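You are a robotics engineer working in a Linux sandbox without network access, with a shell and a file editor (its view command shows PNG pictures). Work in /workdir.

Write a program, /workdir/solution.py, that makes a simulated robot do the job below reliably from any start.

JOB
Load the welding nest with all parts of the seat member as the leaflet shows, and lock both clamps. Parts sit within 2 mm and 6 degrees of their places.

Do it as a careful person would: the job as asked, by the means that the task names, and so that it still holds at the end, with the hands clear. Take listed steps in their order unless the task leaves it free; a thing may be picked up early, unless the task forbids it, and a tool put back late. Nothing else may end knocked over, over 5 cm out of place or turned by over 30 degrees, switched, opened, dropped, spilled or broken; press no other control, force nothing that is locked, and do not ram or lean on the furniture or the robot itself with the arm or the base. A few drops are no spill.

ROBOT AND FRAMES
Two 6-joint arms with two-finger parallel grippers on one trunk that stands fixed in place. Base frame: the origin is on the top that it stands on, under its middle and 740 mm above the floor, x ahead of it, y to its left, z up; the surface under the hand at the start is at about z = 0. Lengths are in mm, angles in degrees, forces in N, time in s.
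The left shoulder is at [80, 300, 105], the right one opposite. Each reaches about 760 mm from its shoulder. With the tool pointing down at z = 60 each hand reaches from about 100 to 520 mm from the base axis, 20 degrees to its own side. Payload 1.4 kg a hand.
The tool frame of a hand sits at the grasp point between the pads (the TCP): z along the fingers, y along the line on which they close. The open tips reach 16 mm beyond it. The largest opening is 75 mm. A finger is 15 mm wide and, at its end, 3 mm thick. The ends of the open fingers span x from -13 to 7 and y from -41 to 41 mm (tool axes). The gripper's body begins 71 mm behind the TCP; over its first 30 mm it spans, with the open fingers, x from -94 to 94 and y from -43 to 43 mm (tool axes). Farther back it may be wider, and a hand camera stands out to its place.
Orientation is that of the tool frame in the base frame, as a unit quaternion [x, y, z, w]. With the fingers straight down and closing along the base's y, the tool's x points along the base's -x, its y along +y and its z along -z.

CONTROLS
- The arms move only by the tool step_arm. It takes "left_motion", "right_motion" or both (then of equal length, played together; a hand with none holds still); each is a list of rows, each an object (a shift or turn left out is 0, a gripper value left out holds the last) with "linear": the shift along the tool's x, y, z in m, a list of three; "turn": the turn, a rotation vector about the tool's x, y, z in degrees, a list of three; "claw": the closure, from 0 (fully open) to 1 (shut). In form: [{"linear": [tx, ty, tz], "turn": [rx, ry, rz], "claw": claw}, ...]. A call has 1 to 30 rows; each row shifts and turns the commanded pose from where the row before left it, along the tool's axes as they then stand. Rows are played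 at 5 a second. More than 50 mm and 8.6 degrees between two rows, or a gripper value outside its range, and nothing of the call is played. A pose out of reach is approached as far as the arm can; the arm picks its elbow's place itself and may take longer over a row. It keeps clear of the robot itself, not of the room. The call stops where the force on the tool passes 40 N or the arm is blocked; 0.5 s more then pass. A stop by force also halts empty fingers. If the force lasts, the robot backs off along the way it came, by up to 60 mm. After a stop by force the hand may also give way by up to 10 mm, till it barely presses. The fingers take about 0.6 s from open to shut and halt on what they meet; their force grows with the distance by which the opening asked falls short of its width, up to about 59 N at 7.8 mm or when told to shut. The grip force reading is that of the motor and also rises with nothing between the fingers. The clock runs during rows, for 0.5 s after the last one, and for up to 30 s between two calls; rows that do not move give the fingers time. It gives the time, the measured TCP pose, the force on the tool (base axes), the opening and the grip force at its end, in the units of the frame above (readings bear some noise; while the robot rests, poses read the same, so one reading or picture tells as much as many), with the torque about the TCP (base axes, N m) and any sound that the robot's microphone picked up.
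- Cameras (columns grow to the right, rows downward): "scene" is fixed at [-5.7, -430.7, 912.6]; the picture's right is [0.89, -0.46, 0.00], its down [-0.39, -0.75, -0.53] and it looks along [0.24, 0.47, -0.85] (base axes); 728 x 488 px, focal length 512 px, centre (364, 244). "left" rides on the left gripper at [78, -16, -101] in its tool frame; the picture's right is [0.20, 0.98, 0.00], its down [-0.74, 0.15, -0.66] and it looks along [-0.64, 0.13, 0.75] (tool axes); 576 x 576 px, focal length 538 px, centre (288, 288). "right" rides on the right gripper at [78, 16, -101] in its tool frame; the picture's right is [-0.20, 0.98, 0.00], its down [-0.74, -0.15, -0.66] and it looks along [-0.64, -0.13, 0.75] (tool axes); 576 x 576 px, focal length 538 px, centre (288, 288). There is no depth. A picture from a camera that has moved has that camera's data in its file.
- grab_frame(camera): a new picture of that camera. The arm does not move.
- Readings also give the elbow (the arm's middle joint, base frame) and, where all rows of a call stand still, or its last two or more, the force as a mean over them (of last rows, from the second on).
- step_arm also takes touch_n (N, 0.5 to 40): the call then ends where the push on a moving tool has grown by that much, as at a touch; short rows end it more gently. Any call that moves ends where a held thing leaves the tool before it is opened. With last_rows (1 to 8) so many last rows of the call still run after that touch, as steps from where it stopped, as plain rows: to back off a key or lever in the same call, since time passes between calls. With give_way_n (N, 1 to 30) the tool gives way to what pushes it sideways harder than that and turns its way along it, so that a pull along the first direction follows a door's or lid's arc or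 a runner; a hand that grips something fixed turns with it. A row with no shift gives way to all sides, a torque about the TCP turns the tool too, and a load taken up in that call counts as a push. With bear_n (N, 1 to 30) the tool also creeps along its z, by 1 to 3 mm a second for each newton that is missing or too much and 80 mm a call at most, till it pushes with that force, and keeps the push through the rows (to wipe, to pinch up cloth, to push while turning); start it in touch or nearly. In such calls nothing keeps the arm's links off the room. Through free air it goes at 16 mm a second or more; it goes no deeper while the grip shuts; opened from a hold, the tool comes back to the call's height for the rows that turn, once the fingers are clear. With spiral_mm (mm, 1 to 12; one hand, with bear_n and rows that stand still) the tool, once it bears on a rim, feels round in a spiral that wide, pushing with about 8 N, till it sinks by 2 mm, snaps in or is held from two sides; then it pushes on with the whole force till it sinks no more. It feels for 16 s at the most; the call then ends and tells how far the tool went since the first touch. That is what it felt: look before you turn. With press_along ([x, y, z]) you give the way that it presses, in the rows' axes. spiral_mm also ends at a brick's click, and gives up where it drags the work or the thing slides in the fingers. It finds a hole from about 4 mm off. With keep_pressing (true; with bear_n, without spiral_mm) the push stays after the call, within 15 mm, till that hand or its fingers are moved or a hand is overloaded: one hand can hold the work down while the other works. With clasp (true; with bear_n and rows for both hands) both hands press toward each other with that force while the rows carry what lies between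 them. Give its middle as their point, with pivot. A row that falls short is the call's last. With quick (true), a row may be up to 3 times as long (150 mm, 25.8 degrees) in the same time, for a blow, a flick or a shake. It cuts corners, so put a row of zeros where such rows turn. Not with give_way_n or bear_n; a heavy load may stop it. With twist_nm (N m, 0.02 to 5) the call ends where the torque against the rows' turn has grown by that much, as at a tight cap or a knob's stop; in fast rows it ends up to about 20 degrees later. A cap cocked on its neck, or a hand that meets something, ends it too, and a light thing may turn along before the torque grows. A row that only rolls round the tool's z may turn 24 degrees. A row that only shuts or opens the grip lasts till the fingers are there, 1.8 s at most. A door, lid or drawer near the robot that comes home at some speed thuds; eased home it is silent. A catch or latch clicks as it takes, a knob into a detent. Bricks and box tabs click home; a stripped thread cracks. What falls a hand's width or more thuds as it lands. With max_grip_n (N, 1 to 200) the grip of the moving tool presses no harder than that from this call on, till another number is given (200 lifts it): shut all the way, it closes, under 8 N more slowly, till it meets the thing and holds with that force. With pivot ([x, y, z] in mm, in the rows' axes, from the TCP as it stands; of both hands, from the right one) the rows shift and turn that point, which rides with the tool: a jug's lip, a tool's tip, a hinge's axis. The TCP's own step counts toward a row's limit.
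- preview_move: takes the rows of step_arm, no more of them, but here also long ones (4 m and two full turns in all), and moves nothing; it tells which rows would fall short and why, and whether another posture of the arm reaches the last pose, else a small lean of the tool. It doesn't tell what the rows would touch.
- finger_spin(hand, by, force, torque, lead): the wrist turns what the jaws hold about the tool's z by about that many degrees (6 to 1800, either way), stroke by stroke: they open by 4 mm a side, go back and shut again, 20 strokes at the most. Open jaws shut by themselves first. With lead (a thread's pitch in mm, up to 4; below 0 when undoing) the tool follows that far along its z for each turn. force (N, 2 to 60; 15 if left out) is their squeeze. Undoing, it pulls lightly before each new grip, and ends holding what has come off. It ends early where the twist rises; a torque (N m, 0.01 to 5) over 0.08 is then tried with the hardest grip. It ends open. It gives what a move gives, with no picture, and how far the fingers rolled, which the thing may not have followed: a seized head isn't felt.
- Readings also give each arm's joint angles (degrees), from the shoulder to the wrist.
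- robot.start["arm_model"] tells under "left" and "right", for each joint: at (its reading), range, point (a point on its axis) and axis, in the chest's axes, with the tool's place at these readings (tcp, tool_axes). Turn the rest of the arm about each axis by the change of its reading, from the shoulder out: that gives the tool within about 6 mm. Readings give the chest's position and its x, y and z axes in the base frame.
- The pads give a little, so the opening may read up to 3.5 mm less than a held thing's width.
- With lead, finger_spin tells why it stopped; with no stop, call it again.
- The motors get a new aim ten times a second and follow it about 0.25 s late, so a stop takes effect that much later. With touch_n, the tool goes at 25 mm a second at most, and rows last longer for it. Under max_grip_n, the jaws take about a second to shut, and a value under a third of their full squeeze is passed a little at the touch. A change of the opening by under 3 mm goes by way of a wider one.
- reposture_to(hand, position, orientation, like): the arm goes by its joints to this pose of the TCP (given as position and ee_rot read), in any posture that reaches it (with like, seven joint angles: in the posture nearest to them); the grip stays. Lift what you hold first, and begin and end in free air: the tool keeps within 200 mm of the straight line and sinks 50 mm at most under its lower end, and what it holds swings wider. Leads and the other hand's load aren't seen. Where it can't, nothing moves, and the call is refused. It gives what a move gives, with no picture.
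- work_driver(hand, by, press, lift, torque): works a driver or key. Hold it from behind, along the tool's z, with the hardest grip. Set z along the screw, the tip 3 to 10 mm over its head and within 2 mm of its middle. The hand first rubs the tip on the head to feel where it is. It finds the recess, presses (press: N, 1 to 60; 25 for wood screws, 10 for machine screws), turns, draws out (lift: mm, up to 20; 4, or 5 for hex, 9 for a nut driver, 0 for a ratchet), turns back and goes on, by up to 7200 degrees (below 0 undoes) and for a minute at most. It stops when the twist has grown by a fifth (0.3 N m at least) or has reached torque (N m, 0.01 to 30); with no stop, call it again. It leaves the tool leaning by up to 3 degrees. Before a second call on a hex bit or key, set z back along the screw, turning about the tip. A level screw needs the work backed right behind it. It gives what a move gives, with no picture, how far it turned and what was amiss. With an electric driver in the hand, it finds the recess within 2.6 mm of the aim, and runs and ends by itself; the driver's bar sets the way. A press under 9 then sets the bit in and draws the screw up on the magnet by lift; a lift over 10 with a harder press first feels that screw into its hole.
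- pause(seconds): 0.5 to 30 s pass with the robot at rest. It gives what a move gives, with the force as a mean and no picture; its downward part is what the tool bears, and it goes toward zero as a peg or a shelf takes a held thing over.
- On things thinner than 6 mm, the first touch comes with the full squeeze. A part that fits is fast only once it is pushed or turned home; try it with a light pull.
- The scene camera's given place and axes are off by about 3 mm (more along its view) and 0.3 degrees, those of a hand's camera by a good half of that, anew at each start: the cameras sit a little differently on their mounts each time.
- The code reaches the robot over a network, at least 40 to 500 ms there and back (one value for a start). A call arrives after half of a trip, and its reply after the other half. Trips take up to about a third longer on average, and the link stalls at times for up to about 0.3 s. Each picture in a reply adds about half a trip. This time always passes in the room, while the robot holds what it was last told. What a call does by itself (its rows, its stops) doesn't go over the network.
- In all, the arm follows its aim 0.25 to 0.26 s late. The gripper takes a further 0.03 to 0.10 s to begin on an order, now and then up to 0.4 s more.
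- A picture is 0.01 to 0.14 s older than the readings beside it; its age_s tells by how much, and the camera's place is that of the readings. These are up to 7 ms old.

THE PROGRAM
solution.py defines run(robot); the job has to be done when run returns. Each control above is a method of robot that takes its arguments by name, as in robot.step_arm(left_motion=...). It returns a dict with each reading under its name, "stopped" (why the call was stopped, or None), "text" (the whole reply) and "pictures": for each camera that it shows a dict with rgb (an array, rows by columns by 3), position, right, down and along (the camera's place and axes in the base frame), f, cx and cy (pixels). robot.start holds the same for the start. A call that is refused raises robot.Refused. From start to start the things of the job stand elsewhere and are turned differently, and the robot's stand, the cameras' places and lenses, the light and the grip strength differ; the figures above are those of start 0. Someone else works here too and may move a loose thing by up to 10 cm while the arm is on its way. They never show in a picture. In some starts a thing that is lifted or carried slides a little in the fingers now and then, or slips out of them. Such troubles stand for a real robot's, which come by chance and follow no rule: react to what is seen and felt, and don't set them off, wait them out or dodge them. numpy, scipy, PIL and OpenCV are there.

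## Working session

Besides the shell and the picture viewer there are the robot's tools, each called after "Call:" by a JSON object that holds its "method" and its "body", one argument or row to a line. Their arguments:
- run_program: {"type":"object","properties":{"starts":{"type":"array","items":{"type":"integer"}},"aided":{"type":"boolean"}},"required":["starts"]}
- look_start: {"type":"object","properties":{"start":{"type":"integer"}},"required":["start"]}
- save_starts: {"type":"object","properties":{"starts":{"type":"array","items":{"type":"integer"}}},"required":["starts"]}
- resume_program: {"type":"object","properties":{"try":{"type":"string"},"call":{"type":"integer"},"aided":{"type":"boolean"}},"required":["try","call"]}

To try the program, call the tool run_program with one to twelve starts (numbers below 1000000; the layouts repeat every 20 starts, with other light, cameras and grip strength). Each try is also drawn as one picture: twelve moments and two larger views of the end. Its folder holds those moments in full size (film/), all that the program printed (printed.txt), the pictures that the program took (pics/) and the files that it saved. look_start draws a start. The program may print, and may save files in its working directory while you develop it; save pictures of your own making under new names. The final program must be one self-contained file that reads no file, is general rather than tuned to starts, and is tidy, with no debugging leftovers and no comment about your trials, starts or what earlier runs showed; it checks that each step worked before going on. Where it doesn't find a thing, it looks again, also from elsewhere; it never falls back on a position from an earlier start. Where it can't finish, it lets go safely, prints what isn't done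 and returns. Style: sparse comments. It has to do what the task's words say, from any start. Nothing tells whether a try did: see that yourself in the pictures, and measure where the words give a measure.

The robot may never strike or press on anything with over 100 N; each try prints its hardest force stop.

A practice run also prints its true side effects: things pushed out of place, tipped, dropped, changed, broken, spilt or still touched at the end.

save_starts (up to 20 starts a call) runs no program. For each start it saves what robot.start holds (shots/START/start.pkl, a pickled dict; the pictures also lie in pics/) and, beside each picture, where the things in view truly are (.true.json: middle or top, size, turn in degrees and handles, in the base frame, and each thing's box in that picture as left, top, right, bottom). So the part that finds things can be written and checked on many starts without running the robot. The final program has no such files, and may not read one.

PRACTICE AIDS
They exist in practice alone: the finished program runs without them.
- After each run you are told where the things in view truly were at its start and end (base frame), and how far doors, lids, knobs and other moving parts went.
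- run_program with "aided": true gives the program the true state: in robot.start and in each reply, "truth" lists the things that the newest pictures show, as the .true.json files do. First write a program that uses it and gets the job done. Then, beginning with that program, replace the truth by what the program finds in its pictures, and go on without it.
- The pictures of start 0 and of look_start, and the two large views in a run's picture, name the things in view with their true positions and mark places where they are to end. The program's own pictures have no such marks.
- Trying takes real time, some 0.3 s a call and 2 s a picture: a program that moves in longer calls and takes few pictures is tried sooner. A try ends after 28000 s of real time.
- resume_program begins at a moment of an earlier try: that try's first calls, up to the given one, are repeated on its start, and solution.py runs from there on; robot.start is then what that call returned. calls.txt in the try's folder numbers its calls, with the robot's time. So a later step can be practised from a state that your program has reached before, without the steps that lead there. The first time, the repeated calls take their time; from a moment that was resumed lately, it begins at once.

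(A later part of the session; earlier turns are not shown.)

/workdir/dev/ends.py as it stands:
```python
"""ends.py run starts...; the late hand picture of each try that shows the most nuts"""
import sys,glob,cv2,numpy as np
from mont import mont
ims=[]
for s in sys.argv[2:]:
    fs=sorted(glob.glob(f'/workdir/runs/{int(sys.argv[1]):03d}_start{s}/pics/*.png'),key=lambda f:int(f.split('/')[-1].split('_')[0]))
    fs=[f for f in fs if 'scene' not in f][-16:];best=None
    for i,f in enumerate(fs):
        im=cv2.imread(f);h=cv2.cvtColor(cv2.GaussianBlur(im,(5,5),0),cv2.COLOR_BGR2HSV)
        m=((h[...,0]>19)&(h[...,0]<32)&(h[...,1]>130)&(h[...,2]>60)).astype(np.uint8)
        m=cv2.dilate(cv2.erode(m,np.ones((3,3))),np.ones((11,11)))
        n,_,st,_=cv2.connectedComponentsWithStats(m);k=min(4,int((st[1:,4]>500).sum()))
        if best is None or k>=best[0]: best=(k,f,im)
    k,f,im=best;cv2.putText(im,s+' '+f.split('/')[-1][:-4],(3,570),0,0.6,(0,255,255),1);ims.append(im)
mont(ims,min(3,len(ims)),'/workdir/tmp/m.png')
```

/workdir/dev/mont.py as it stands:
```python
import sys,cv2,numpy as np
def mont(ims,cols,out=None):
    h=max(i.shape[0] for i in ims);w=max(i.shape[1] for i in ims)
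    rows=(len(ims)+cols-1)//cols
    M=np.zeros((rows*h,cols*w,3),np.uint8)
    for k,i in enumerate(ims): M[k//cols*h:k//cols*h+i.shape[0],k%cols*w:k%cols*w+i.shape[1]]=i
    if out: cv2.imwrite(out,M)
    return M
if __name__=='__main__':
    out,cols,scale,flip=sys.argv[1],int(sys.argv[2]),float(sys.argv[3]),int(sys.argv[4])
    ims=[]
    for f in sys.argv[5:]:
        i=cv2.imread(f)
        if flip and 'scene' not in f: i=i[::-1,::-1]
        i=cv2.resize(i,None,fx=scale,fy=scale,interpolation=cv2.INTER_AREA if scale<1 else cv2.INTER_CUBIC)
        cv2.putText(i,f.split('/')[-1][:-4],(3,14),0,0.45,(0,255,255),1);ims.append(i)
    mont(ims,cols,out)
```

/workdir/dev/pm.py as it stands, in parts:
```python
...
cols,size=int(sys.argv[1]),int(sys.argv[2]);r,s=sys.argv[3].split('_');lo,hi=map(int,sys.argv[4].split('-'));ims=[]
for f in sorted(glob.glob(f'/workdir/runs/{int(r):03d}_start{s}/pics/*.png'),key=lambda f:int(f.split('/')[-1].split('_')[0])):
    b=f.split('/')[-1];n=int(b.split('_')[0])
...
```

View /workdir/tmp/m.png

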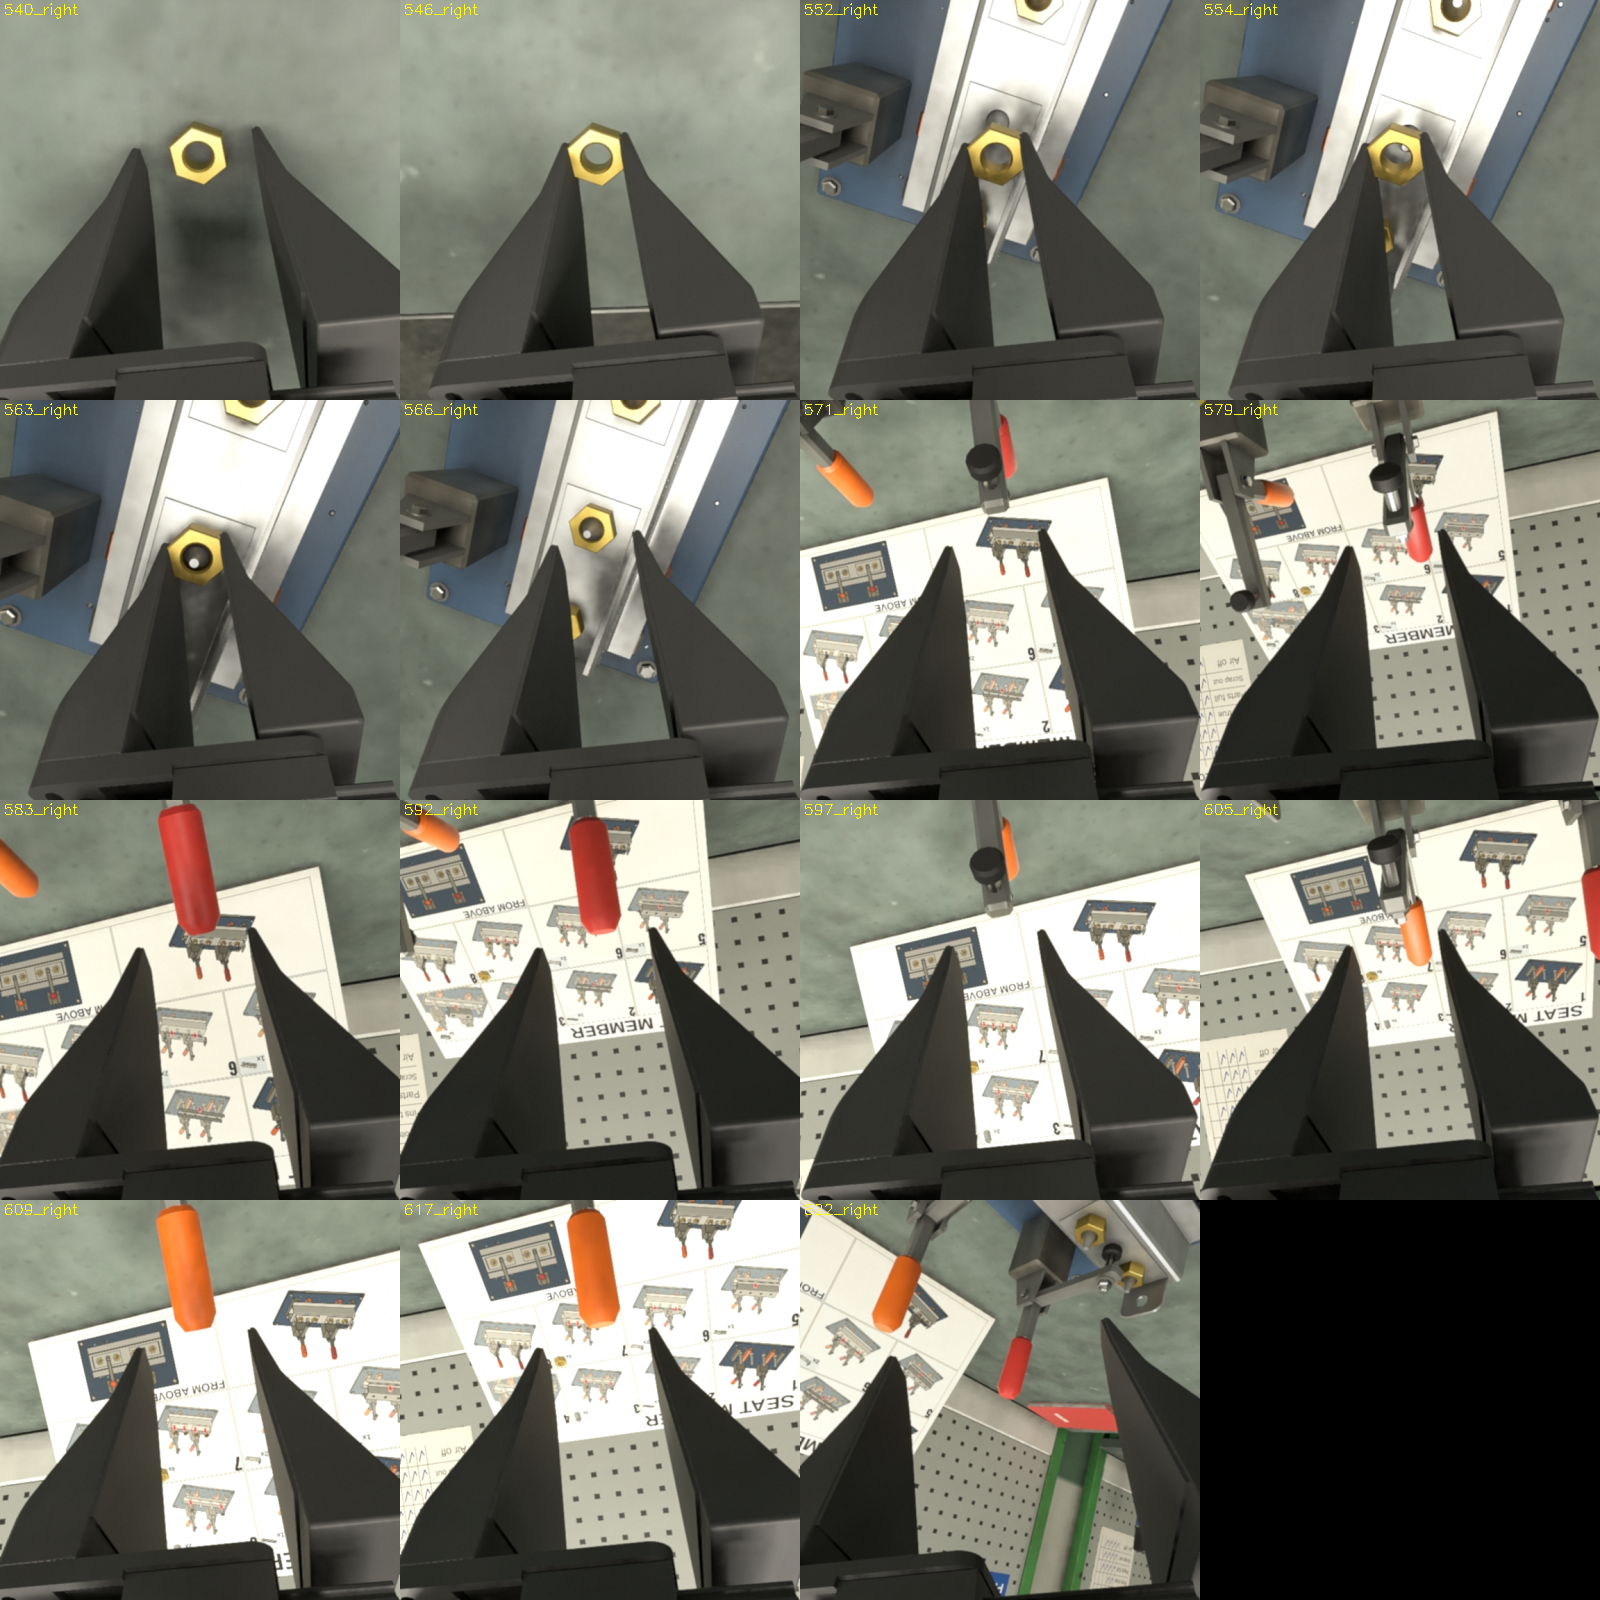

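Call:
{"method": "run_program", "body": {
  "starts": [3148,3410,3551,3692,3833,3974,4115,4256,4397,4538,4679]
}}

```text
start 3148: the program ran to its end; ended at 1136 s after 606 calls; force stops 0; side effects: none; picture: runs/038_start3148/film.png
truly, at the start (base frame, mm): narrow channel middle [129.0, 553.0, 9.0], turned 56.0 degrees; short stiffener middle [503.0, 535.0, 16.0], turned -96.0 degrees; flanged pressing middle [361.0, 573.0, 18.0], turned 92.0 degrees; crush tube middle [457.0, 258.0, 16.0], turned 82.0 degrees; seat bracket middle [512.0, 368.0, 15.0], turned -90.0 degrees; crush tube middle [431.0, 86.0, 16.0], turned 142.0 degrees; seat bracket middle [278.0, -141.0, 15.0], turned -29.0 degrees; yellow weld nut middle [331.0, 149.0, 5.0], turned -2.0 degrees; yellow weld nut middle [327.0, 73.0, 5.0], turned 129.0 degrees; yellow weld nut middle [495.0, 125.0, 5.0], turned -178.0 degrees; yellow weld nut middle [374.0, 24.0, 5.0], turned -175.0 degrees; red nest clamp middle [417.0, 354.0, 106.0], turned to 98.0 degrees (shut -3.0, open 98.0); orange nest clamp middle [417.0, 246.0, 107.0], turned to 96.9 degrees (shut -3.0, open 98.0)
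truly, at the end (base frame, mm): narrow channel middle [315.0, 300.0, 39.0], turned -90.0 degrees; flanged pressing middle [315.0, 300.0, 48.0], turned -90.0 degrees; seat bracket middle [315.0, 358.0, 82.0], turned 90.0 degrees; crush tube middle [315.0, 220.0, 48.0], turned 136.0 degrees; seat bracket middle [315.0, 242.0, 82.0], turned -90.0 degrees; yellow weld nut middle [315.0, 328.0, 74.0], turned -120.0 degrees; yellow weld nut middle [315.0, 272.0, 74.0], turned 180.0 degrees; yellow weld nut middle [315.0, 380.0, 74.0], turned -122.0 degrees; red nest clamp middle [369.0, 354.0, 121.0], turned to -0.2 degrees (shut -3.0, open 98.0); long copper arm middle [185.0, -878.0, 20.0], turned -90.0 degrees
truly, parts that move: red nest clamp turns from -3 (shut) to 98 (open) degrees: 98 at the start, -0.2 to 98 on the way, -0.2 at the end; orange nest clamp turns from -3 (shut) to 98 (open) degrees: 96.9 at the start, -0.2 to 97 on the way, -0.2 at the end
All parts are loaded and both clamps are locked.

start 3410: the program ran to its end; ended at 893 s after 515 calls; force stops 0; side effects: none; picture: runs/038_start3410/film.png
truly, at the start (base frame, mm): narrow channel middle [106.0, 94.0, 9.0], turned -85.0 degrees; short stiffener middle [132.0, -128.0, 16.0], turned 131.0 degrees; flanged pressing middle [370.0, 95.0, 18.0], turned -92.0 degrees; crush tube middle [416.0, -517.0, 16.0], turned -10.0 degrees; seat bracket middle [264.0, -421.0, 15.0], turned -99.0 degrees; crush tube middle [343.0, -397.0, 16.0], turned 44.0 degrees; seat bracket middle [128.0, -439.0, 15.0], turned 104.0 degrees; yellow weld nut middle [383.0, -478.0, 5.0], turned 1.0 degrees; yellow weld nut middle [472.0, -524.0, 5.0], turned -157.0 degrees; yellow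 weld nut middle [368.0, -612.0, 5.0], turned -166.0 degrees; yellow weld nut middle [361.0, -529.0, 5.0], turned -17.0 degrees; notebook middle [730.0, 350.0, 7.0], turned -98.0 degrees; orange nest clamp middle [417.0, -254.0, 106.0], turned to 98.0 degrees (shut -3.0, open 98.0); red nest clamp middle [417.0, -146.0, 106.0], turned to 98.0 degrees (shut -3.0, open 98.0)
truly, at the end (base frame, mm): narrow channel middle [315.0, -200.0, 39.0], turned -90.0 degrees; flanged pressing middle [315.0, -200.0, 48.0], turned -90.0 degrees; seat bracket middle [315.0, -258.0, 82.0], turned -90.0 degrees; seat bracket middle [315.0, -142.0, 82.0], turned 90.0 degrees; yellow weld nut middle [315.0, -280.0, 74.0], turned 60.0 degrees; yellow weld nut middle [315.0, -120.0, 74.0], turned -60.0 degrees; yellow weld nut middle [315.0, -172.0, 74.0], turned 120.0 degrees; yellow weld nut middle [315.0, -228.0, 74.0], turned 59.0 degrees
truly, parts that move: orange nest clamp turns from -3 (shut) to 98 (open) degrees: 98 at the start, -0.2 to 98 on the way, -0.2 at the end; red nest clamp turns from -3 (shut) to 98 (open) degrees: 98 at the start, -0.2 to 98 on the way, -0.2 at the end
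All parts are loaded and both clamps are locked.

start 3551: the program ran to its end; ended at 1100 s after 614 calls; force stops 0; side effects: none; picture: runs/038_start3551/film.png
truly, at the start (base frame, mm): narrow channel middle [44.0, 149.0, 9.0], turned 10.0 degrees; flanged pressing middle [246.0, 337.0, 18.0], turned -24.0 degrees; seat bracket middle [123.0, -132.0, 15.0], turned 88.0 degrees; crush tube middle [493.0, -100.0, 16.0], turned -47.0 degrees; seat bracket middle [341.0, -316.0, 15.0], turned 89.0 degrees; yellow weld nut middle [331.0, -493.0, 5.0], turned 59.0 degrees; yellow weld nut middle [469.0, -374.0, 5.0], turned 41.0 degrees; yellow weld nut middle [132.0, -218.0, 5.0], turned 74.0 degrees; orange nest clamp middle [367.0, -104.0, 106.0], turned to 98.0 degrees (shut -3.0, open 98.0); red nest clamp middle [367.0, 4.0, 106.0], turned to 98.0 degrees (shut -3.0, open 98.0); notebook middle [680.0, 500.0, 7.0], turned -98.0 degrees; leaflet middle [665.0, -8.0, 133.0], turned -82.0 degrees
truly, at the end (base frame, mm): narrow channel middle [265.0, -50.0, 39.0], turned -90.0 degrees; flanged pressing middle [265.0, -50.0, 48.0], turned -90.0 degrees; seat bracket middle [265.0, 8.0, 82.0], turned 89.0 degrees; seat bracket middle [265.0, -108.0, 82.0], turned -90.0 degrees; yellow weld nut middle [265.0, -130.0, 74.0], turned 121.0 degrees; yellow weld nut middle [265.0, -78.0, 74.0], turned 120.0 degrees; yellow weld nut middle [265.0, 30.0, 74.0], turned 121.0 degrees
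truly, parts that move: orange nest clamp turns from -3 (shut) to 98 (open) degrees: 98 at the start, -0.2 to 98 on the way, -0.2 at the end; red nest clamp turns from -3 (shut) to 98 (open) degrees: 98 at the start, -0.2 to 98 on the way, -0.2 at the end
All parts are loaded and both clamps are locked.

start 3692: the program ran to its end; ended at 854 s after 513 calls; force stops 0; side effects: none; picture: runs/038_start3692/film.png
truly, at the start (base frame, mm): narrow channel middle [101.0, 480.0, 9.0], turned -103.0 degrees; short stiffener middle [466.0, 516.0, 16.0], turned -96.0 degrees; flanged pressing middle [366.0, 693.0, 18.0], turned -24.0 degrees; crush tube middle [468.0, 219.0, 16.0], turned 156.0 degrees; seat bracket middle [95.0, 119.0, 15.0], turned -92.0 degrees; crush tube middle [334.0, 109.0, 16.0], turned -33.0 degrees; seat bracket middle [301.0, -177.0, 15.0], turned 109.0 degrees; yellow weld nut middle [484.0, -79.0, 5.0], turned 160.0 degrees; yellow weld nut middle [284.0, 98.0, 5.0], turned -64.0 degrees; yellow weld nut middle [315.0, 41.0, 5.0], turned -4.0 degrees; yellow weld nut middle [192.0, 57.0, 5.0], turned 8.0 degrees; orange nest clamp middle [417.0, 246.0, 106.0], turned to 98.0 degrees (shut -3.0, open 98.0); red nest clamp middle [417.0, 354.0, 106.0], turned to 98.0 degrees (shut -3.0, open 98.0); leaflet middle [713.0, 192.0, 133.0], turned -90.0 degrees
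truly, at the end (base frame, mm): narrow channel middle [315.0, 300.0, 39.0], turned 90.0 degrees; flanged pressing middle [315.0, 300.0, 48.0], turned -90.0 degrees; seat bracket middle [315.0, 358.0, 82.0], turned 90.0 degrees; seat bracket middle [315.0, 242.0, 82.0], turned -90.0 degrees; yellow weld nut middle [315.0, 328.0, 74.0], turned 120.0 degrees; yellow weld nut middle [315.0, 220.0, 74.0], turned 180.0 degrees; yellow weld nut middle [315.0, 380.0, 74.0], turned -2.0 degrees; yellow weld nut middle [315.0, 272.0, 74.0], turned 180.0 degrees; red nest clamp middle [369.0, 354.0, 121.0], turned to -0.2 degrees (shut -3.0, open 98.0)
truly, parts that move: orange nest clamp turns from -3 (shut) to 98 (open) degrees: 98 at the start, -0.2 to 98 on the way, -0.2 at the end; red nest clamp turns from -3 (shut) to 98 (open) degrees: 98 at the start, -0.2 to 98 on the way, -0.2 at the end
All parts are loaded and both clamps are locked.

start 3833: the program ran to its end; ended at 954 s after 544 calls; force stops 0; side effects: none; picture: runs/038_start3833/film.png
truly, at the start (base frame, mm): narrow channel middle [202.0, 361.0, 9.0], turned 87.0 degrees; short stiffener middle [531.0, 297.0, 16.0], turned -96.0 degrees; flanged pressing middle [291.0, 594.0, 18.0], turned -138.0 degrees; crush tube middle [543.0, 136.0, 16.0], turned 147.0 degrees; seat bracket middle [474.0, -108.0, 15.0], turned 27.0 degrees; crush tube middle [298.0, -107.0, 16.0], turned 160.0 degrees; seat bracket middle [183.0, -96.0, 15.0], turned -4.0 degrees; yellow weld nut middle [418.0, -9.0, 5.0], turned 11.0 degrees; yellow weld nut middle [123.0, 9.0, 5.0], turned 10.0 degrees; yellow weld nut middle [319.0, -61.0, 5.0], turned 86.0 degrees; yellow weld nut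 middle [203.0, 191.0, 5.0], turned 13.0 degrees; red nest clamp middle [417.0, 254.0, 106.0], turned to 98.0 degrees (shut -3.0, open 98.0); orange nest clamp middle [417.0, 146.0, 106.0], turned to 98.0 degrees (shut -3.0, open 98.0); leaflet middle [708.0, 150.0, 133.0], turned -98.0 degrees
truly, at the end (base frame, mm): narrow channel middle [315.0, 200.0, 39.0], turned -90.0 degrees; flanged pressing middle [315.0, 200.0, 48.0], turned -90.0 degrees; seat bracket middle [315.0, 258.0, 82.0], turned 90.0 degrees; seat bracket middle [315.0, 142.0, 82.0], turned -90.0 degrees; yellow weld nut middle [315.0, 120.0, 74.0], turned -60.0 degrees; yellow weld nut middle [315.0, 280.0, 74.0], turned -120.0 degrees; yellow weld nut middle [315.0, 172.0, 74.0], turned 120.0 degrees; yellow weld nut middle [315.0, 228.0, 74.0], turned -120.0 degrees
truly, parts that move: red nest clamp turns from -3 (shut) to 98 (open) degrees: 98 at the start, -0.2 to 98 on the way, -0.2 at the end; orange nest clamp turns from -3 (shut) to 98 (open) degrees: 98 at the start, -0.2 to 98 on the way, -0.2 at the end
All parts are loaded and both clamps are locked.

start 3974: the program ran to its end; ended at 1075 s after 604 calls; force stops 0; side effects: none; picture: runs/038_start3974/film.png
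truly, at the start (base frame, mm): narrow channel middle [164.0, 528.0, 9.0], turned -150.0 degrees; short stiffener middle [519.0, 329.0, 16.0], turned 30.0 degrees; flanged pressing middle [388.0, 517.0, 18.0], turned -83.0 degrees; crush tube middle [476.0, 186.0, 16.0], turned -168.0 degrees; seat bracket middle [199.0, 64.0, 15.0], turned -89.0 degrees; crush tube middle [255.0, -141.0, 16.0], turned -29.0 degrees; seat bracket middle [155.0, -73.0, 15.0], turned 91.0 degrees; yellow weld nut middle [317.0, -37.0, 5.0], turned -35.0 degrees; yellow weld nut middle [190.0, 148.0, 5.0], turned -66.0 degrees; yellow weld nut middle [472.0, 14.0, 5.0], turned 53.0 degrees; yellow weld nut middle [481.0, 68.0, 5.0], turned 17.0 degrees; red nest clamp middle [417.0, 254.0, 106.0], turned to 98.0 degrees (shut -3.0, open 98.0); orange nest clamp middle [417.0, 146.0, 106.0], turned to 98.0 degrees (shut -3.0, open 98.0); leaflet middle [717.0, 146.0, 133.0], turned -89.0 degrees
truly, at the end (base frame, mm): narrow channel middle [315.0, 200.0, 39.0], turned 90.0 degrees; flanged pressing middle [315.0, 200.0, 48.0], turned -90.0 degrees; seat bracket middle [315.0, 142.0, 82.0], turned -90.0 degrees; seat bracket middle [315.0, 258.0, 82.0], turned 90.0 degrees; yellow weld nut middle [315.0, 120.0, 74.0], turned -120.0 degrees; yellow weld nut middle [315.0, 280.0, 74.0], turned -60.0 degrees; yellow weld nut middle [315.0, 172.0, 74.0], turned 120.0 degrees; yellow weld nut middle [315.0, 228.0, 74.0], turned -120.0 degrees
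truly, parts that move: red nest clamp turns from -3 (shut) to 98 (open) degrees: 98 at the start, -0.2 to 98 on the way, -0.2 at the end; orange nest clamp turns from -3 (shut) to 98 (open) degrees: 98 at the start, -0.2 to 98 on the way, -0.2 at the end
Trying again: the flanged pressing is not where it was.
Trying again: stopped in row 10 (left hand): the held thing left the tool; the commanded pose is now the measured one.
Trying again: the way to the yellow weld nut is blocked.
All parts are loaded and both clamps are locked.

start 4115: the program ran to its end; ended at 1111 s after 583 calls; force stops 0; side effects: none; picture: runs/038_start4115/film.png
truly, at the start (base frame, mm): narrow channel middle [139.0, -55.0, 9.0], turned -109.0 degrees; short stiffener middle [571.0, 149.0, 16.0], turned 88.0 degrees; flanged pressing middle [289.0, 190.0, 18.0], turned -104.0 degrees; crush tube middle [193.0, -287.0, 16.0], turned -26.0 degrees; seat bracket middle [426.0, -434.0, 15.0], turned -173.0 degrees; seat bracket middle [310.0, -378.0, 15.0], turned -75.0 degrees; yellow weld nut middle [389.0, 98.0, 5.0], turned 110.0 degrees; yellow weld nut middle [324.0, -297.0, 5.0], turned 172.0 degrees; orange nest clamp middle [417.0, -154.0, 106.0], turned to 98.0 degrees (shut -3.0, open 98.0); red nest clamp middle [417.0, -46.0, 106.0], turned to 98.0 degrees (shut -3.0, open 98.0); leaflet middle [661.0, -173.0, 133.0], turned -77.0 degrees; notebook middle [730.0, 450.0, 7.0], turned -98.0 degrees
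truly, at the end (base frame, mm): narrow channel middle [315.0, -100.0, 39.0], turned -90.0 degrees; short stiffener middle [315.0, -100.0, 48.0], turned -90.0 degrees; flanged pressing middle [315.0, -100.0, 48.0], turned -90.0 degrees; seat bracket middle [315.0, -158.0, 82.0], turned -90.0 degrees; seat bracket middle [315.0, -42.0, 82.0], turned 90.0 degrees; yellow weld nut middle [315.0, -72.0, 74.0], turned -180.0 degrees; yellow weld nut middle [315.0, -128.0, 74.0], turned -60.0 degrees; yellow weld nut middle [315.0, -20.0, 74.0], turned -179.0 degrees; yellow weld nut middle [315.0, -180.0, 74.0], turned 0.0 degrees
truly, parts that move: orange nest clamp turns from -3 (shut) to 98 (open) degrees: 98 at the start, -0.2 to 98 on the way, -0.2 at the end; red nest clamp turns from -3 (shut) to 98 (open) degrees: 98 at the start, -0.2 to 98 on the way, -0.2 at the end
All parts are loaded and both clamps are locked.

start 4256: the program ran to its end; ended at 1036 s after 574 calls; force stops 0; side effects: none; picture: runs/038_start4256/film.png
truly, at the start (base frame, mm): narrow channel middle [118.0, 64.0, 9.0], turned -93.0 degrees; short stiffener middle [538.0, 386.0, 16.0], turned 131.0 degrees; flanged pressing middle [363.0, 368.0, 18.0], turned -90.0 degrees; crush tube middle [212.0, 56.0, 16.0], turned 35.0 degrees; seat bracket middle [255.0, -105.0, 15.0], turned -9.0 degrees; crush tube middle [545.0, -249.0, 16.0], turned 40.0 degrees; seat bracket middle [177.0, -199.0, 15.0], turned -128.0 degrees; yellow weld nut middle [174.0, -41.0, 5.0], turned 110.0 degrees; yellow weld nut middle [468.0, 133.0, 5.0], turned 61.0 degrees; yellow weld nut middle [376.0, -304.0, 5.0], turned -30.0 degrees; red nest clamp middle [417.0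, 154.0, 106.0], turned to 98.0 degrees (shut -3.0, open 98.0); orange nest clamp middle [417.0, 46.0, 106.0], turned to 98.0 degrees (shut -3.0, open 98.0); leaflet middle [717.0, 37.0, 133.0], turned -100.0 degrees
truly, at the end (base frame, mm): flanged pressing middle [315.0, 100.0, 48.0], turned 90.0 degrees; seat bracket middle [315.0, 42.0, 82.0], turned -90.0 degrees; seat bracket middle [315.0, 158.0, 82.0], turned 90.0 degrees; yellow weld nut middle [315.0, 180.0, 74.0], turned 1.0 degrees; yellow weld nut middle [315.0, 20.0, 74.0], turned 120.0 degrees; yellow weld nut middle [315.0, 128.0, 74.0], turned 120.0 degrees; yellow weld nut middle [315.0, 72.0, 74.0], turned 60.0 degrees
truly, parts that move: red nest clamp turns from -3 (shut) to 98 (open) degrees: 98 at the start, -0.2 to 98 on the way, -0.2 at the end; orange nest clamp turns from -3 (shut) to 98 (open) degrees: 98 at the start, -0.2 to 98 on the way, -0.2 at the end
Trying again: the seat bracket is not where it was.
Trying again: stopped in row 13 (left hand): the held thing left the tool; the commanded pose is now the measured one.
All parts are loaded and both clamps are locked.

start 4397: the program ran to its end; ended at 1220 s after 548 calls; force stops 0; side effects: none; picture: runs/038_start4397/film.png
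truly, at the start (base frame, mm): narrow channel middle [131.0, 478.0, 9.0], turned -179.0 degrees; short stiffener middle [506.0, 253.0, 16.0], turned -116.0 degrees; flanged pressing middle [423.0, 591.0, 18.0], turned 97.0 degrees; crush tube middle [127.0, 247.0, 16.0], turned 134.0 degrees; seat bracket middle [326.0, 16.0, 15.0], turned -167.0 degrees; crush tube middle [446.0, 224.0, 16.0], turned 95.0 degrees; seat bracket middle [123.0, -32.0, 15.0], turned -8.0 degrees; yellow weld nut middle [325.0, -139.0, 5.0], turned 168.0 degrees; yellow weld nut middle [237.0, -114.0, 5.0], turned -156.0 degrees; yellow weld nut middle [228.0, 79.0, 5.0], turned -3.0 degrees; red nest clamp middle [367.0, 304.0, 106.0], turned to 98.0 degrees (shut -3.0, open 98.0); orange nest clamp middle [367.0, 196.0, 106.0], turned to 98.0 degrees (shut -3.0, open 98.0); leaflet middle [672.0, 291.0, 133.0], turned -90.0 degrees
truly, at the end (base frame, mm): narrow channel middle [265.0, 250.0, 39.0], turned 90.0 degrees; flanged pressing middle [265.0, 250.0, 48.0], turned -90.0 degrees; seat bracket middle [265.0, 308.0, 82.0], turned 90.0 degrees; seat bracket middle [265.0, 192.0, 82.0], turned -90.0 degrees; yellow weld nut middle [265.0, 278.0, 74.0], turned -60.0 degrees; yellow weld nut middle [265.0, 170.0, 74.0], turned 180.0 degrees; yellow weld nut middle [265.0, 330.0, 74.0], turned 59.0 degrees; yellow weld nut middle [265.0, 222.0, 74.0], turned 0.0 degrees; red nest clamp middle [319.0, 304.0, 121.0], turned to -0.2 degrees (shut -3.0, open 98.0)
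truly, parts that move: red nest clamp turns from -3 (shut) to 98 (open) degrees: 98 at the start, -0.2 to 98 on the way, -0.2 at the end; orange nest clamp turns from -3 (shut) to 98 (open) degrees: 98 at the start, -0.2 to 98 on the way, -0.2 at the end
Trying again: the crush tube is not where it was.
All parts are loaded and both clamps are locked.

start 4538: the program ran to its end; ended at 962 s after 557 calls; force stops 0; side effects: none; picture: runs/038_start4538/film.png
truly, at the start (base frame, mm): narrow channel middle [145.0, -50.0, 9.0], turned 102.0 degrees; short stiffener middle [410.0, 2.0, 16.0], turned 45.0 degrees; flanged pressing middle [446.0, 168.0, 18.0], turned 172.0 degrees; crush tube middle [452.0, -151.0, 16.0], turned 48.0 degrees; seat bracket middle [499.0, -271.0, 15.0], turned 55.0 degrees; crush tube middle [482.0, -384.0, 16.0], turned 83.0 degrees; seat bracket middle [193.0, -573.0, 15.0], turned -88.0 degrees; yellow weld nut middle [259.0, -468.0, 5.0], turned -56.0 degrees; yellow weld nut middle [342.0, -392.0, 5.0], turned 161.0 degrees; yellow weld nut middle [336.0, -563.0, 5.0], turned 6.0 degrees; yellow weld nut middle [147.0, -479.0, 5.0], turned -60.0 degrees; notebook middle [730.0, 350.0, 7.0], turned -98.0 degrees; orange nest clamp middle [417.0, -254.0, 106.0], turned to 98.0 degrees (shut -3.0, open 98.0); red nest clamp middle [417.0, -146.0, 106.0], turned to 98.0 degrees (shut -3.0, open 98.0)
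truly, at the end (base frame, mm): narrow channel middle [315.0, -200.0, 39.0], turned -90.0 degrees; flanged pressing middle [315.0, -200.0, 48.0], turned -90.0 degrees; seat bracket middle [315.0, -142.0, 82.0], turned 90.0 degrees; seat bracket middle [315.0, -258.0, 82.0], turned -90.0 degrees; yellow weld nut middle [315.0, -120.0, 74.0], turned 0.0 degrees; yellow weld nut middle [315.0, -228.0, 74.0], turned 180.0 degrees
truly, parts that move: orange nest clamp turns from -3 (shut) to 98 (open) degrees: 98 at the start, -0.2 to 98 on the way, -0.2 at the end; red nest clamp turns from -3 (shut) to 98 (open) degrees: 98 at the start, -0.2 to 98 on the way, -0.2 at the end
Trying again: stopped in row 9 (right hand): the held thing left the tool; the commanded pose is now the measured one.
All parts are loaded and both clamps are locked.

start 4679: the program ran to its end; ended at 952 s after 549 calls; force stops 0; side effects: none; picture: runs/038_start4679/film.png
truly, at the start (base frame, mm): narrow channel middle [218.0, 13.0, 9.0], turned -163.0 degrees; short stiffener middle [535.0, 129.0, 16.0], turned 61.0 degrees; flanged pressing middle [407.0, 118.0, 18.0], turned 91.0 degrees; crush tube middle [189.0, -401.0, 16.0], turned -70.0 degrees; seat bracket middle [143.0, -166.0, 15.0], turned -23.0 degrees; crush tube middle [354.0, -368.0, 16.0], turned 146.0 degrees; seat bracket middle [131.0, -635.0, 15.0], turned 45.0 degrees; yellow weld nut middle [316.0, -460.0, 5.0], turned 124.0 degrees; yellow weld nut middle [500.0, -414.0, 5.0], turned 154.0 degrees; yellow weld nut middle [270.0, -450.0, 5.0], turned -84.0 degrees; yellow weld nut middle [227.0, -681.0, 5.0], turned -97.0 degrees; orange nest clamp middle [417.0, -254.0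, 106.0], turned to 98.0 degrees (shut -3.0, open 98.0); red nest clamp middle [417.0, -146.0, 106.0], turned to 98.0 degrees (shut -3.0, open 98.0); notebook middle [730.0, 350.0, 7.0], turned -98.0 degrees; leaflet middle [721.0, -168.0, 133.0], turned -77.0 degrees
truly, at the end (base frame, mm): narrow channel middle [315.0, -200.0, 39.0], turned -90.0 degrees; flanged pressing middle [315.0, -200.0, 48.0], turned -90.0 degrees; seat bracket middle [315.0, -142.0, 82.0], turned 90.0 degrees; seat bracket middle [315.0, -258.0, 82.0], turned -90.0 degrees; yellow weld nut middle [315.0, -228.0, 74.0], turned -180.0 degrees; yellow weld nut middle [315.0, -172.0, 74.0], turned 180.0 degrees; yellow weld nut middle [315.0, -280.0, 74.0], turned 180.0 degrees
truly, parts that move: orange nest clamp turns from -3 (shut) to 98 (open) degrees: 98 at the start, -0.2 to 98 on the way, -0.2 at the end; red nest clamp turns from -3 (shut) to 98 (open) degrees: 98 at the start, -0.2 to 98 on the way, -0.2 at the end
All parts are loaded and both clamps are locked.
```

```bash
cd /workdir && sed -n 1,12p runs/038_start3148/calls.txt | cut -c1-260; grep -n "STIFFENER = \|TUBE = \|NUT = \|PRESSING = \|CHANNEL = \|BRACKET = " -A3 src/b_models.py | cut -c1-200; cd dev; python3 ends.py 38 3148 3551 4538 4679
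```

```text
1 0.2 s grab_frame
2 0.7 s grab_frame
3 1.1 s grab_frame
4 8.1 s step_arm
5 9.0 s reposture_to
6 13.5 s step_arm
7 14.4 s reposture_to
8 14.6 s grab_frame
9 20.1 s step_arm
10 21.0 s reposture_to
11 21.2 s grab_frame
12 21.8 s grab_frame
117:CHANNEL = Kind('narrow channel', pressed(220, 22.2, 0, [(22.2, 17.8, 19.9, 17.8)], PINS),
118-               0.26, 180, PINS, 0, 44, (0, 0, 11), 3.5, [(0, 30, 90)],
119-               rests=[(UP, 0, 65), (ACROSS, 1, 0), (-UP, 2, 30)],
120-               pinches=[((x, 0, 9), ACROSS, 44) for x in (0, 45, -45, 98, -98)]
--
122:TUBE = Kind('crush tube', Body([Solid(turned([(9, 0), (9, 31.8)], sides=24), STEEL)],
123-                               [((0, 0, 31.8), UP, 5.5), ((0, 0, 0), -UP, 5.5)]),
124-            0.04, 15, (0,), 0, 18, (0, 0, 23), 14, [(-80, 32, 0), (80, 32, 0)],
125-            rests=[(UP, 0, 8), (-UP, 0, 8), (ALONG, 1, 30)],
--
127:STIFFENER = Kind('short stiffener', pressed(88, 17.1, 31.7, [(17.1, 0, 14.8, 0)], (-28, 28)),
128-                 0.13, 180, (-28, 28), 30, 34, (0, 0, 24), 17, [(0, 32, 90)],
129-                 rests=[(UP, 0, 30), (ALONG, 1, 6), (ACROSS, 2, 20), (-UP, 2, 30)],
130-                 pinches=[((x, y, 16), axis, width) for x in (0, 30, -30)
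--
132:PRESSING = Kind('flanged pressing', pressed(220, 25.1, 35.8, [(25.1, 2.1, 22.8, 0.4), (42.8, 2.1, 42.8, 0.4)], PINS),
133-                0.5, 180, PINS, 34, 50, (0, 0, 24), 12, [(0, 30, 90)],
134-                rests=[(UP, 0, 45), (-UP, 2, 20)],
135-                pinches=[((x, 0, 22), ACROSS, 50) for x in (0, 45, -45)])
136:BRACKET = Kind('seat bracket', make_bracket(),
137-               0.06, 360, (-26, 26), 0, 36, (47, 0, 14), 4, [(-54, 66, -90), (54, 66, 90)],
138-               rests=[(UP, 0, 60), (ACROSS, 1, 5), (-ACROSS, 1, 5), (-ALONG, 1, 4), (ry(162) @ UP, 1, 20)],
139-               pinches=[((x, 0, z), ACROSS, 36) for x, z in ((44, 4), (10, 1), (-28, 1))]
--
142:NUT = Kind('yellow weld nut', Body([Solid(turned([(10.9, 0.3), (10.9, 9.6)], sides=6), YELLOW)],
143-                                   [((0, 0, 9.6), UP, 5.3), ((0, 0, 0.3), -UP, 5.3)]),
144-           0.02, 60, (0,), 0, 19, (0, 0, 11), 2, [(y, 68, 0) for y in (-80, 80, -28, 28)],
145-           rests=[(UP, 0, 40), (-UP, 0, 40), (ACROSS, 1, 0)],
```

View /workdir/tmp/m.png

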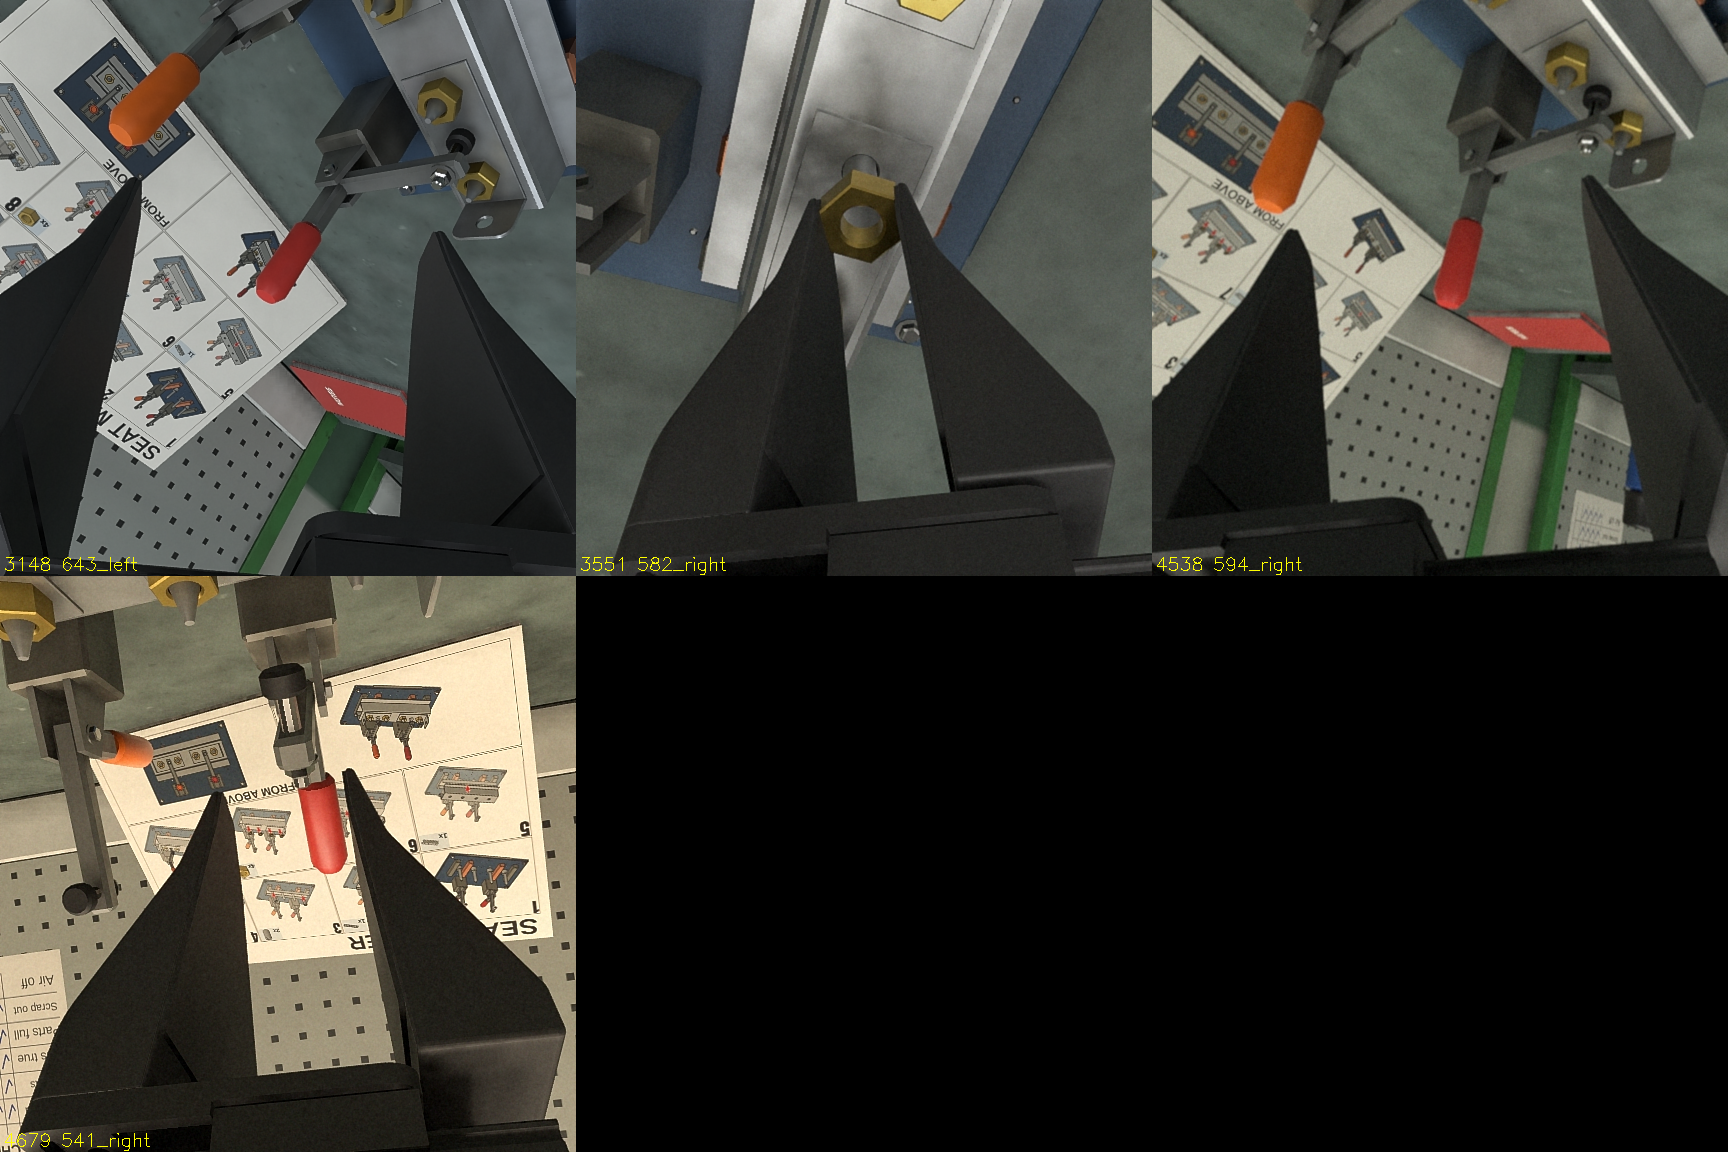

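```bash
cd /workdir && ls runs/038_start3148/pics | head -8; cat runs/038_start3148/pics/$(ls runs/038_start3148/pics | grep json | sed -n 20p) | head -c 600; echo; cat > dev/seats.py <<'E'
"""seats.py cols size which run_start...; the pictures taken after each release in the nest"""
import sys,glob,cv2,json,re,numpy as np
from mont import mont
cols,size=int(sys.argv[1]),int(sys.argv[2]);which=eval(sys.argv[3]);ims=[]
for a in sys.argv[4:]:
    r,s=a.split('_');d=f'/workdir/runs/{int(r):03d}_start{s}'
    calls=[l.split() for l in open(d+'/calls.txt')]
    code=''.join(c[3][0] for c in calls)
    fs=sorted([f for f in glob.glob(d+'/pics/*.png') if not f.split('/')[-1].startswith('000')],key=lambda f:int(f.split('/')[-1].split('_')[0]))
    assert len(fs)==code.count('g'),(len(fs),code.count('g'))
    found=[]
    for m in re.finditer(r'(?=(gs{6,}gssg))',code):
        k=code[:m.end(1)].count('g')-1
        found.append(fs[k])
    print(a,len(found),[f.split('/')[-1][:-4] for f in found])
    for i in (range(len(found)) if which is None else which):
        f=found[i];im=cv2.resize(cv2.imread(f)[:430],None,fx=size/576,fy=size/576,interpolation=cv2.INTER_AREA)
        cv2.putText(im,s+' '+f.split('/')[-1][:-4],(3,im.shape[0]-4),0,0.5,(0,255,255),1);ims.append(im)
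mont(ims,cols,'/workdir/tmp/m.png')
E
cd dev; python3 seats.py 4 380 '(-4,-3,-2,-1)' 38_3148 38_3551 38_4538 38_4679
```

```text
000_left.json
000_left.png
000_right.json
000_right.png
000_scene.json
000_scene.png
001_left.json
001_left.png
{"position": [-124.3, -536.8, 743.9], "right": [0.8853, -0.4651, 0.0], "down": [-0.2824, -0.5375, -0.7946], "along": [0.3696, 0.7034, -0.6072], "f": 613.3, "cx": 364.0, "cy": 244.0, "age_s": 0.048}
38_3148 11 ['085_left', '133_left', '213_left', '248_left', '292_left', '332_left', '391_left', '431_left', '469_left', '510_left', '578_left']
38_3551 11 ['111_left', '178_right', '236_right', '279_left', '344_right', '383_right', '424_left', '464_right', '509_left', '553_right', '594_right']
38_4538 11 ['086_right', '131_right', '227_right', '265_right', '334_right', '364_right', '396_right', '430_right', '463_right', '498_right', '534_right']
38_4679 11 ['069_right', '111_right', '154_right', '226_left', '300_right', '333_right', '372_right', '415_right', '450_right', '482_right', '517_right']
```

View /workdir/tmp/m.png

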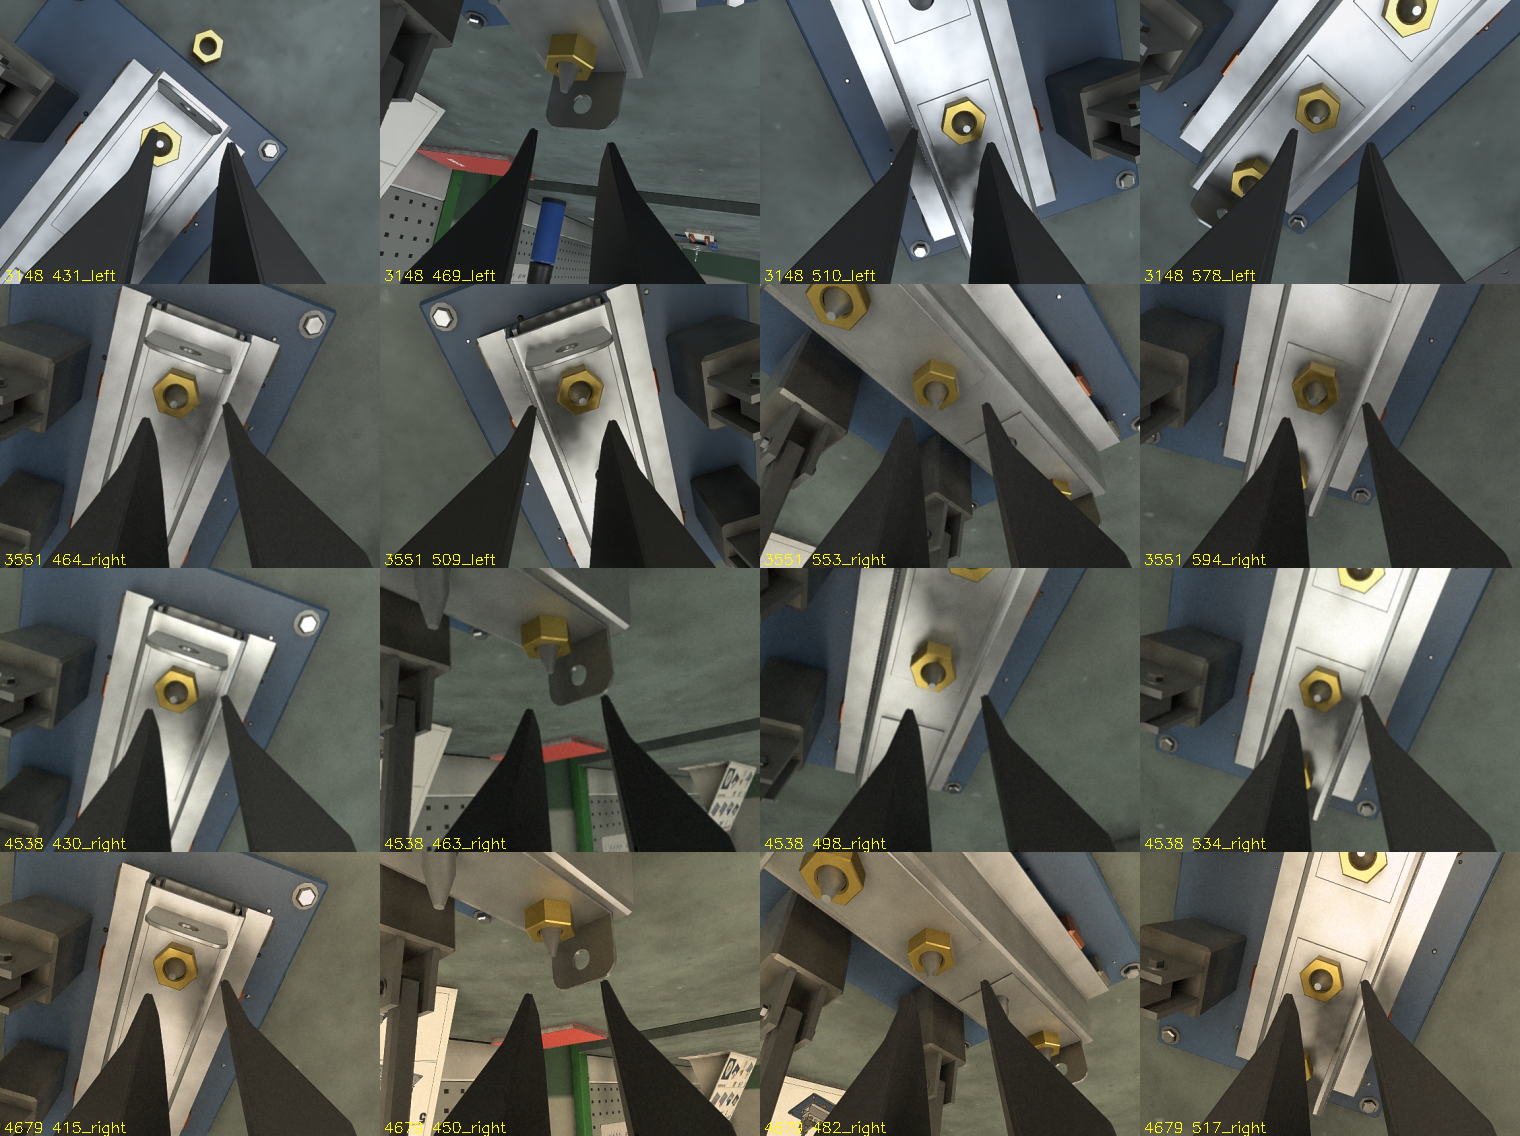

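```bash
cd /workdir/dev; python3 seats.py 6 290 '(1,2,3)' 38_3148 38_3410 38_3551 38_3692 38_3833 38_3974 38_4115 38_4256 38_4397 38_4538 38_4679 | cut -c1-14; cp ../tmp/m.png ../tmp/m1.png; python3 seats.py 6 290 '(1,2,3)' 37_2000 37_2141 37_2282 37_2423 37_2564 37_2705 37_2846 37_2987 37_3269 | cut -c1-14
```

```text
38_3148 11 ['0
38_3410 11 ['0
38_3551 11 ['1
38_3692 11 ['0
38_3833 11 ['0
38_3974 11 ['1
38_4115 10 ['1
38_4256 11 ['0
38_4397 11 ['1
38_4538 11 ['0
38_4679 11 ['0
37_2000 11 ['1
37_2141 11 ['0
37_2282 11 ['0
37_2423 11 ['1
37_2564 11 ['0
37_2705 12 ['0
37_2846 10 ['0
37_2987 11 ['0
37_3269 11 ['1
```

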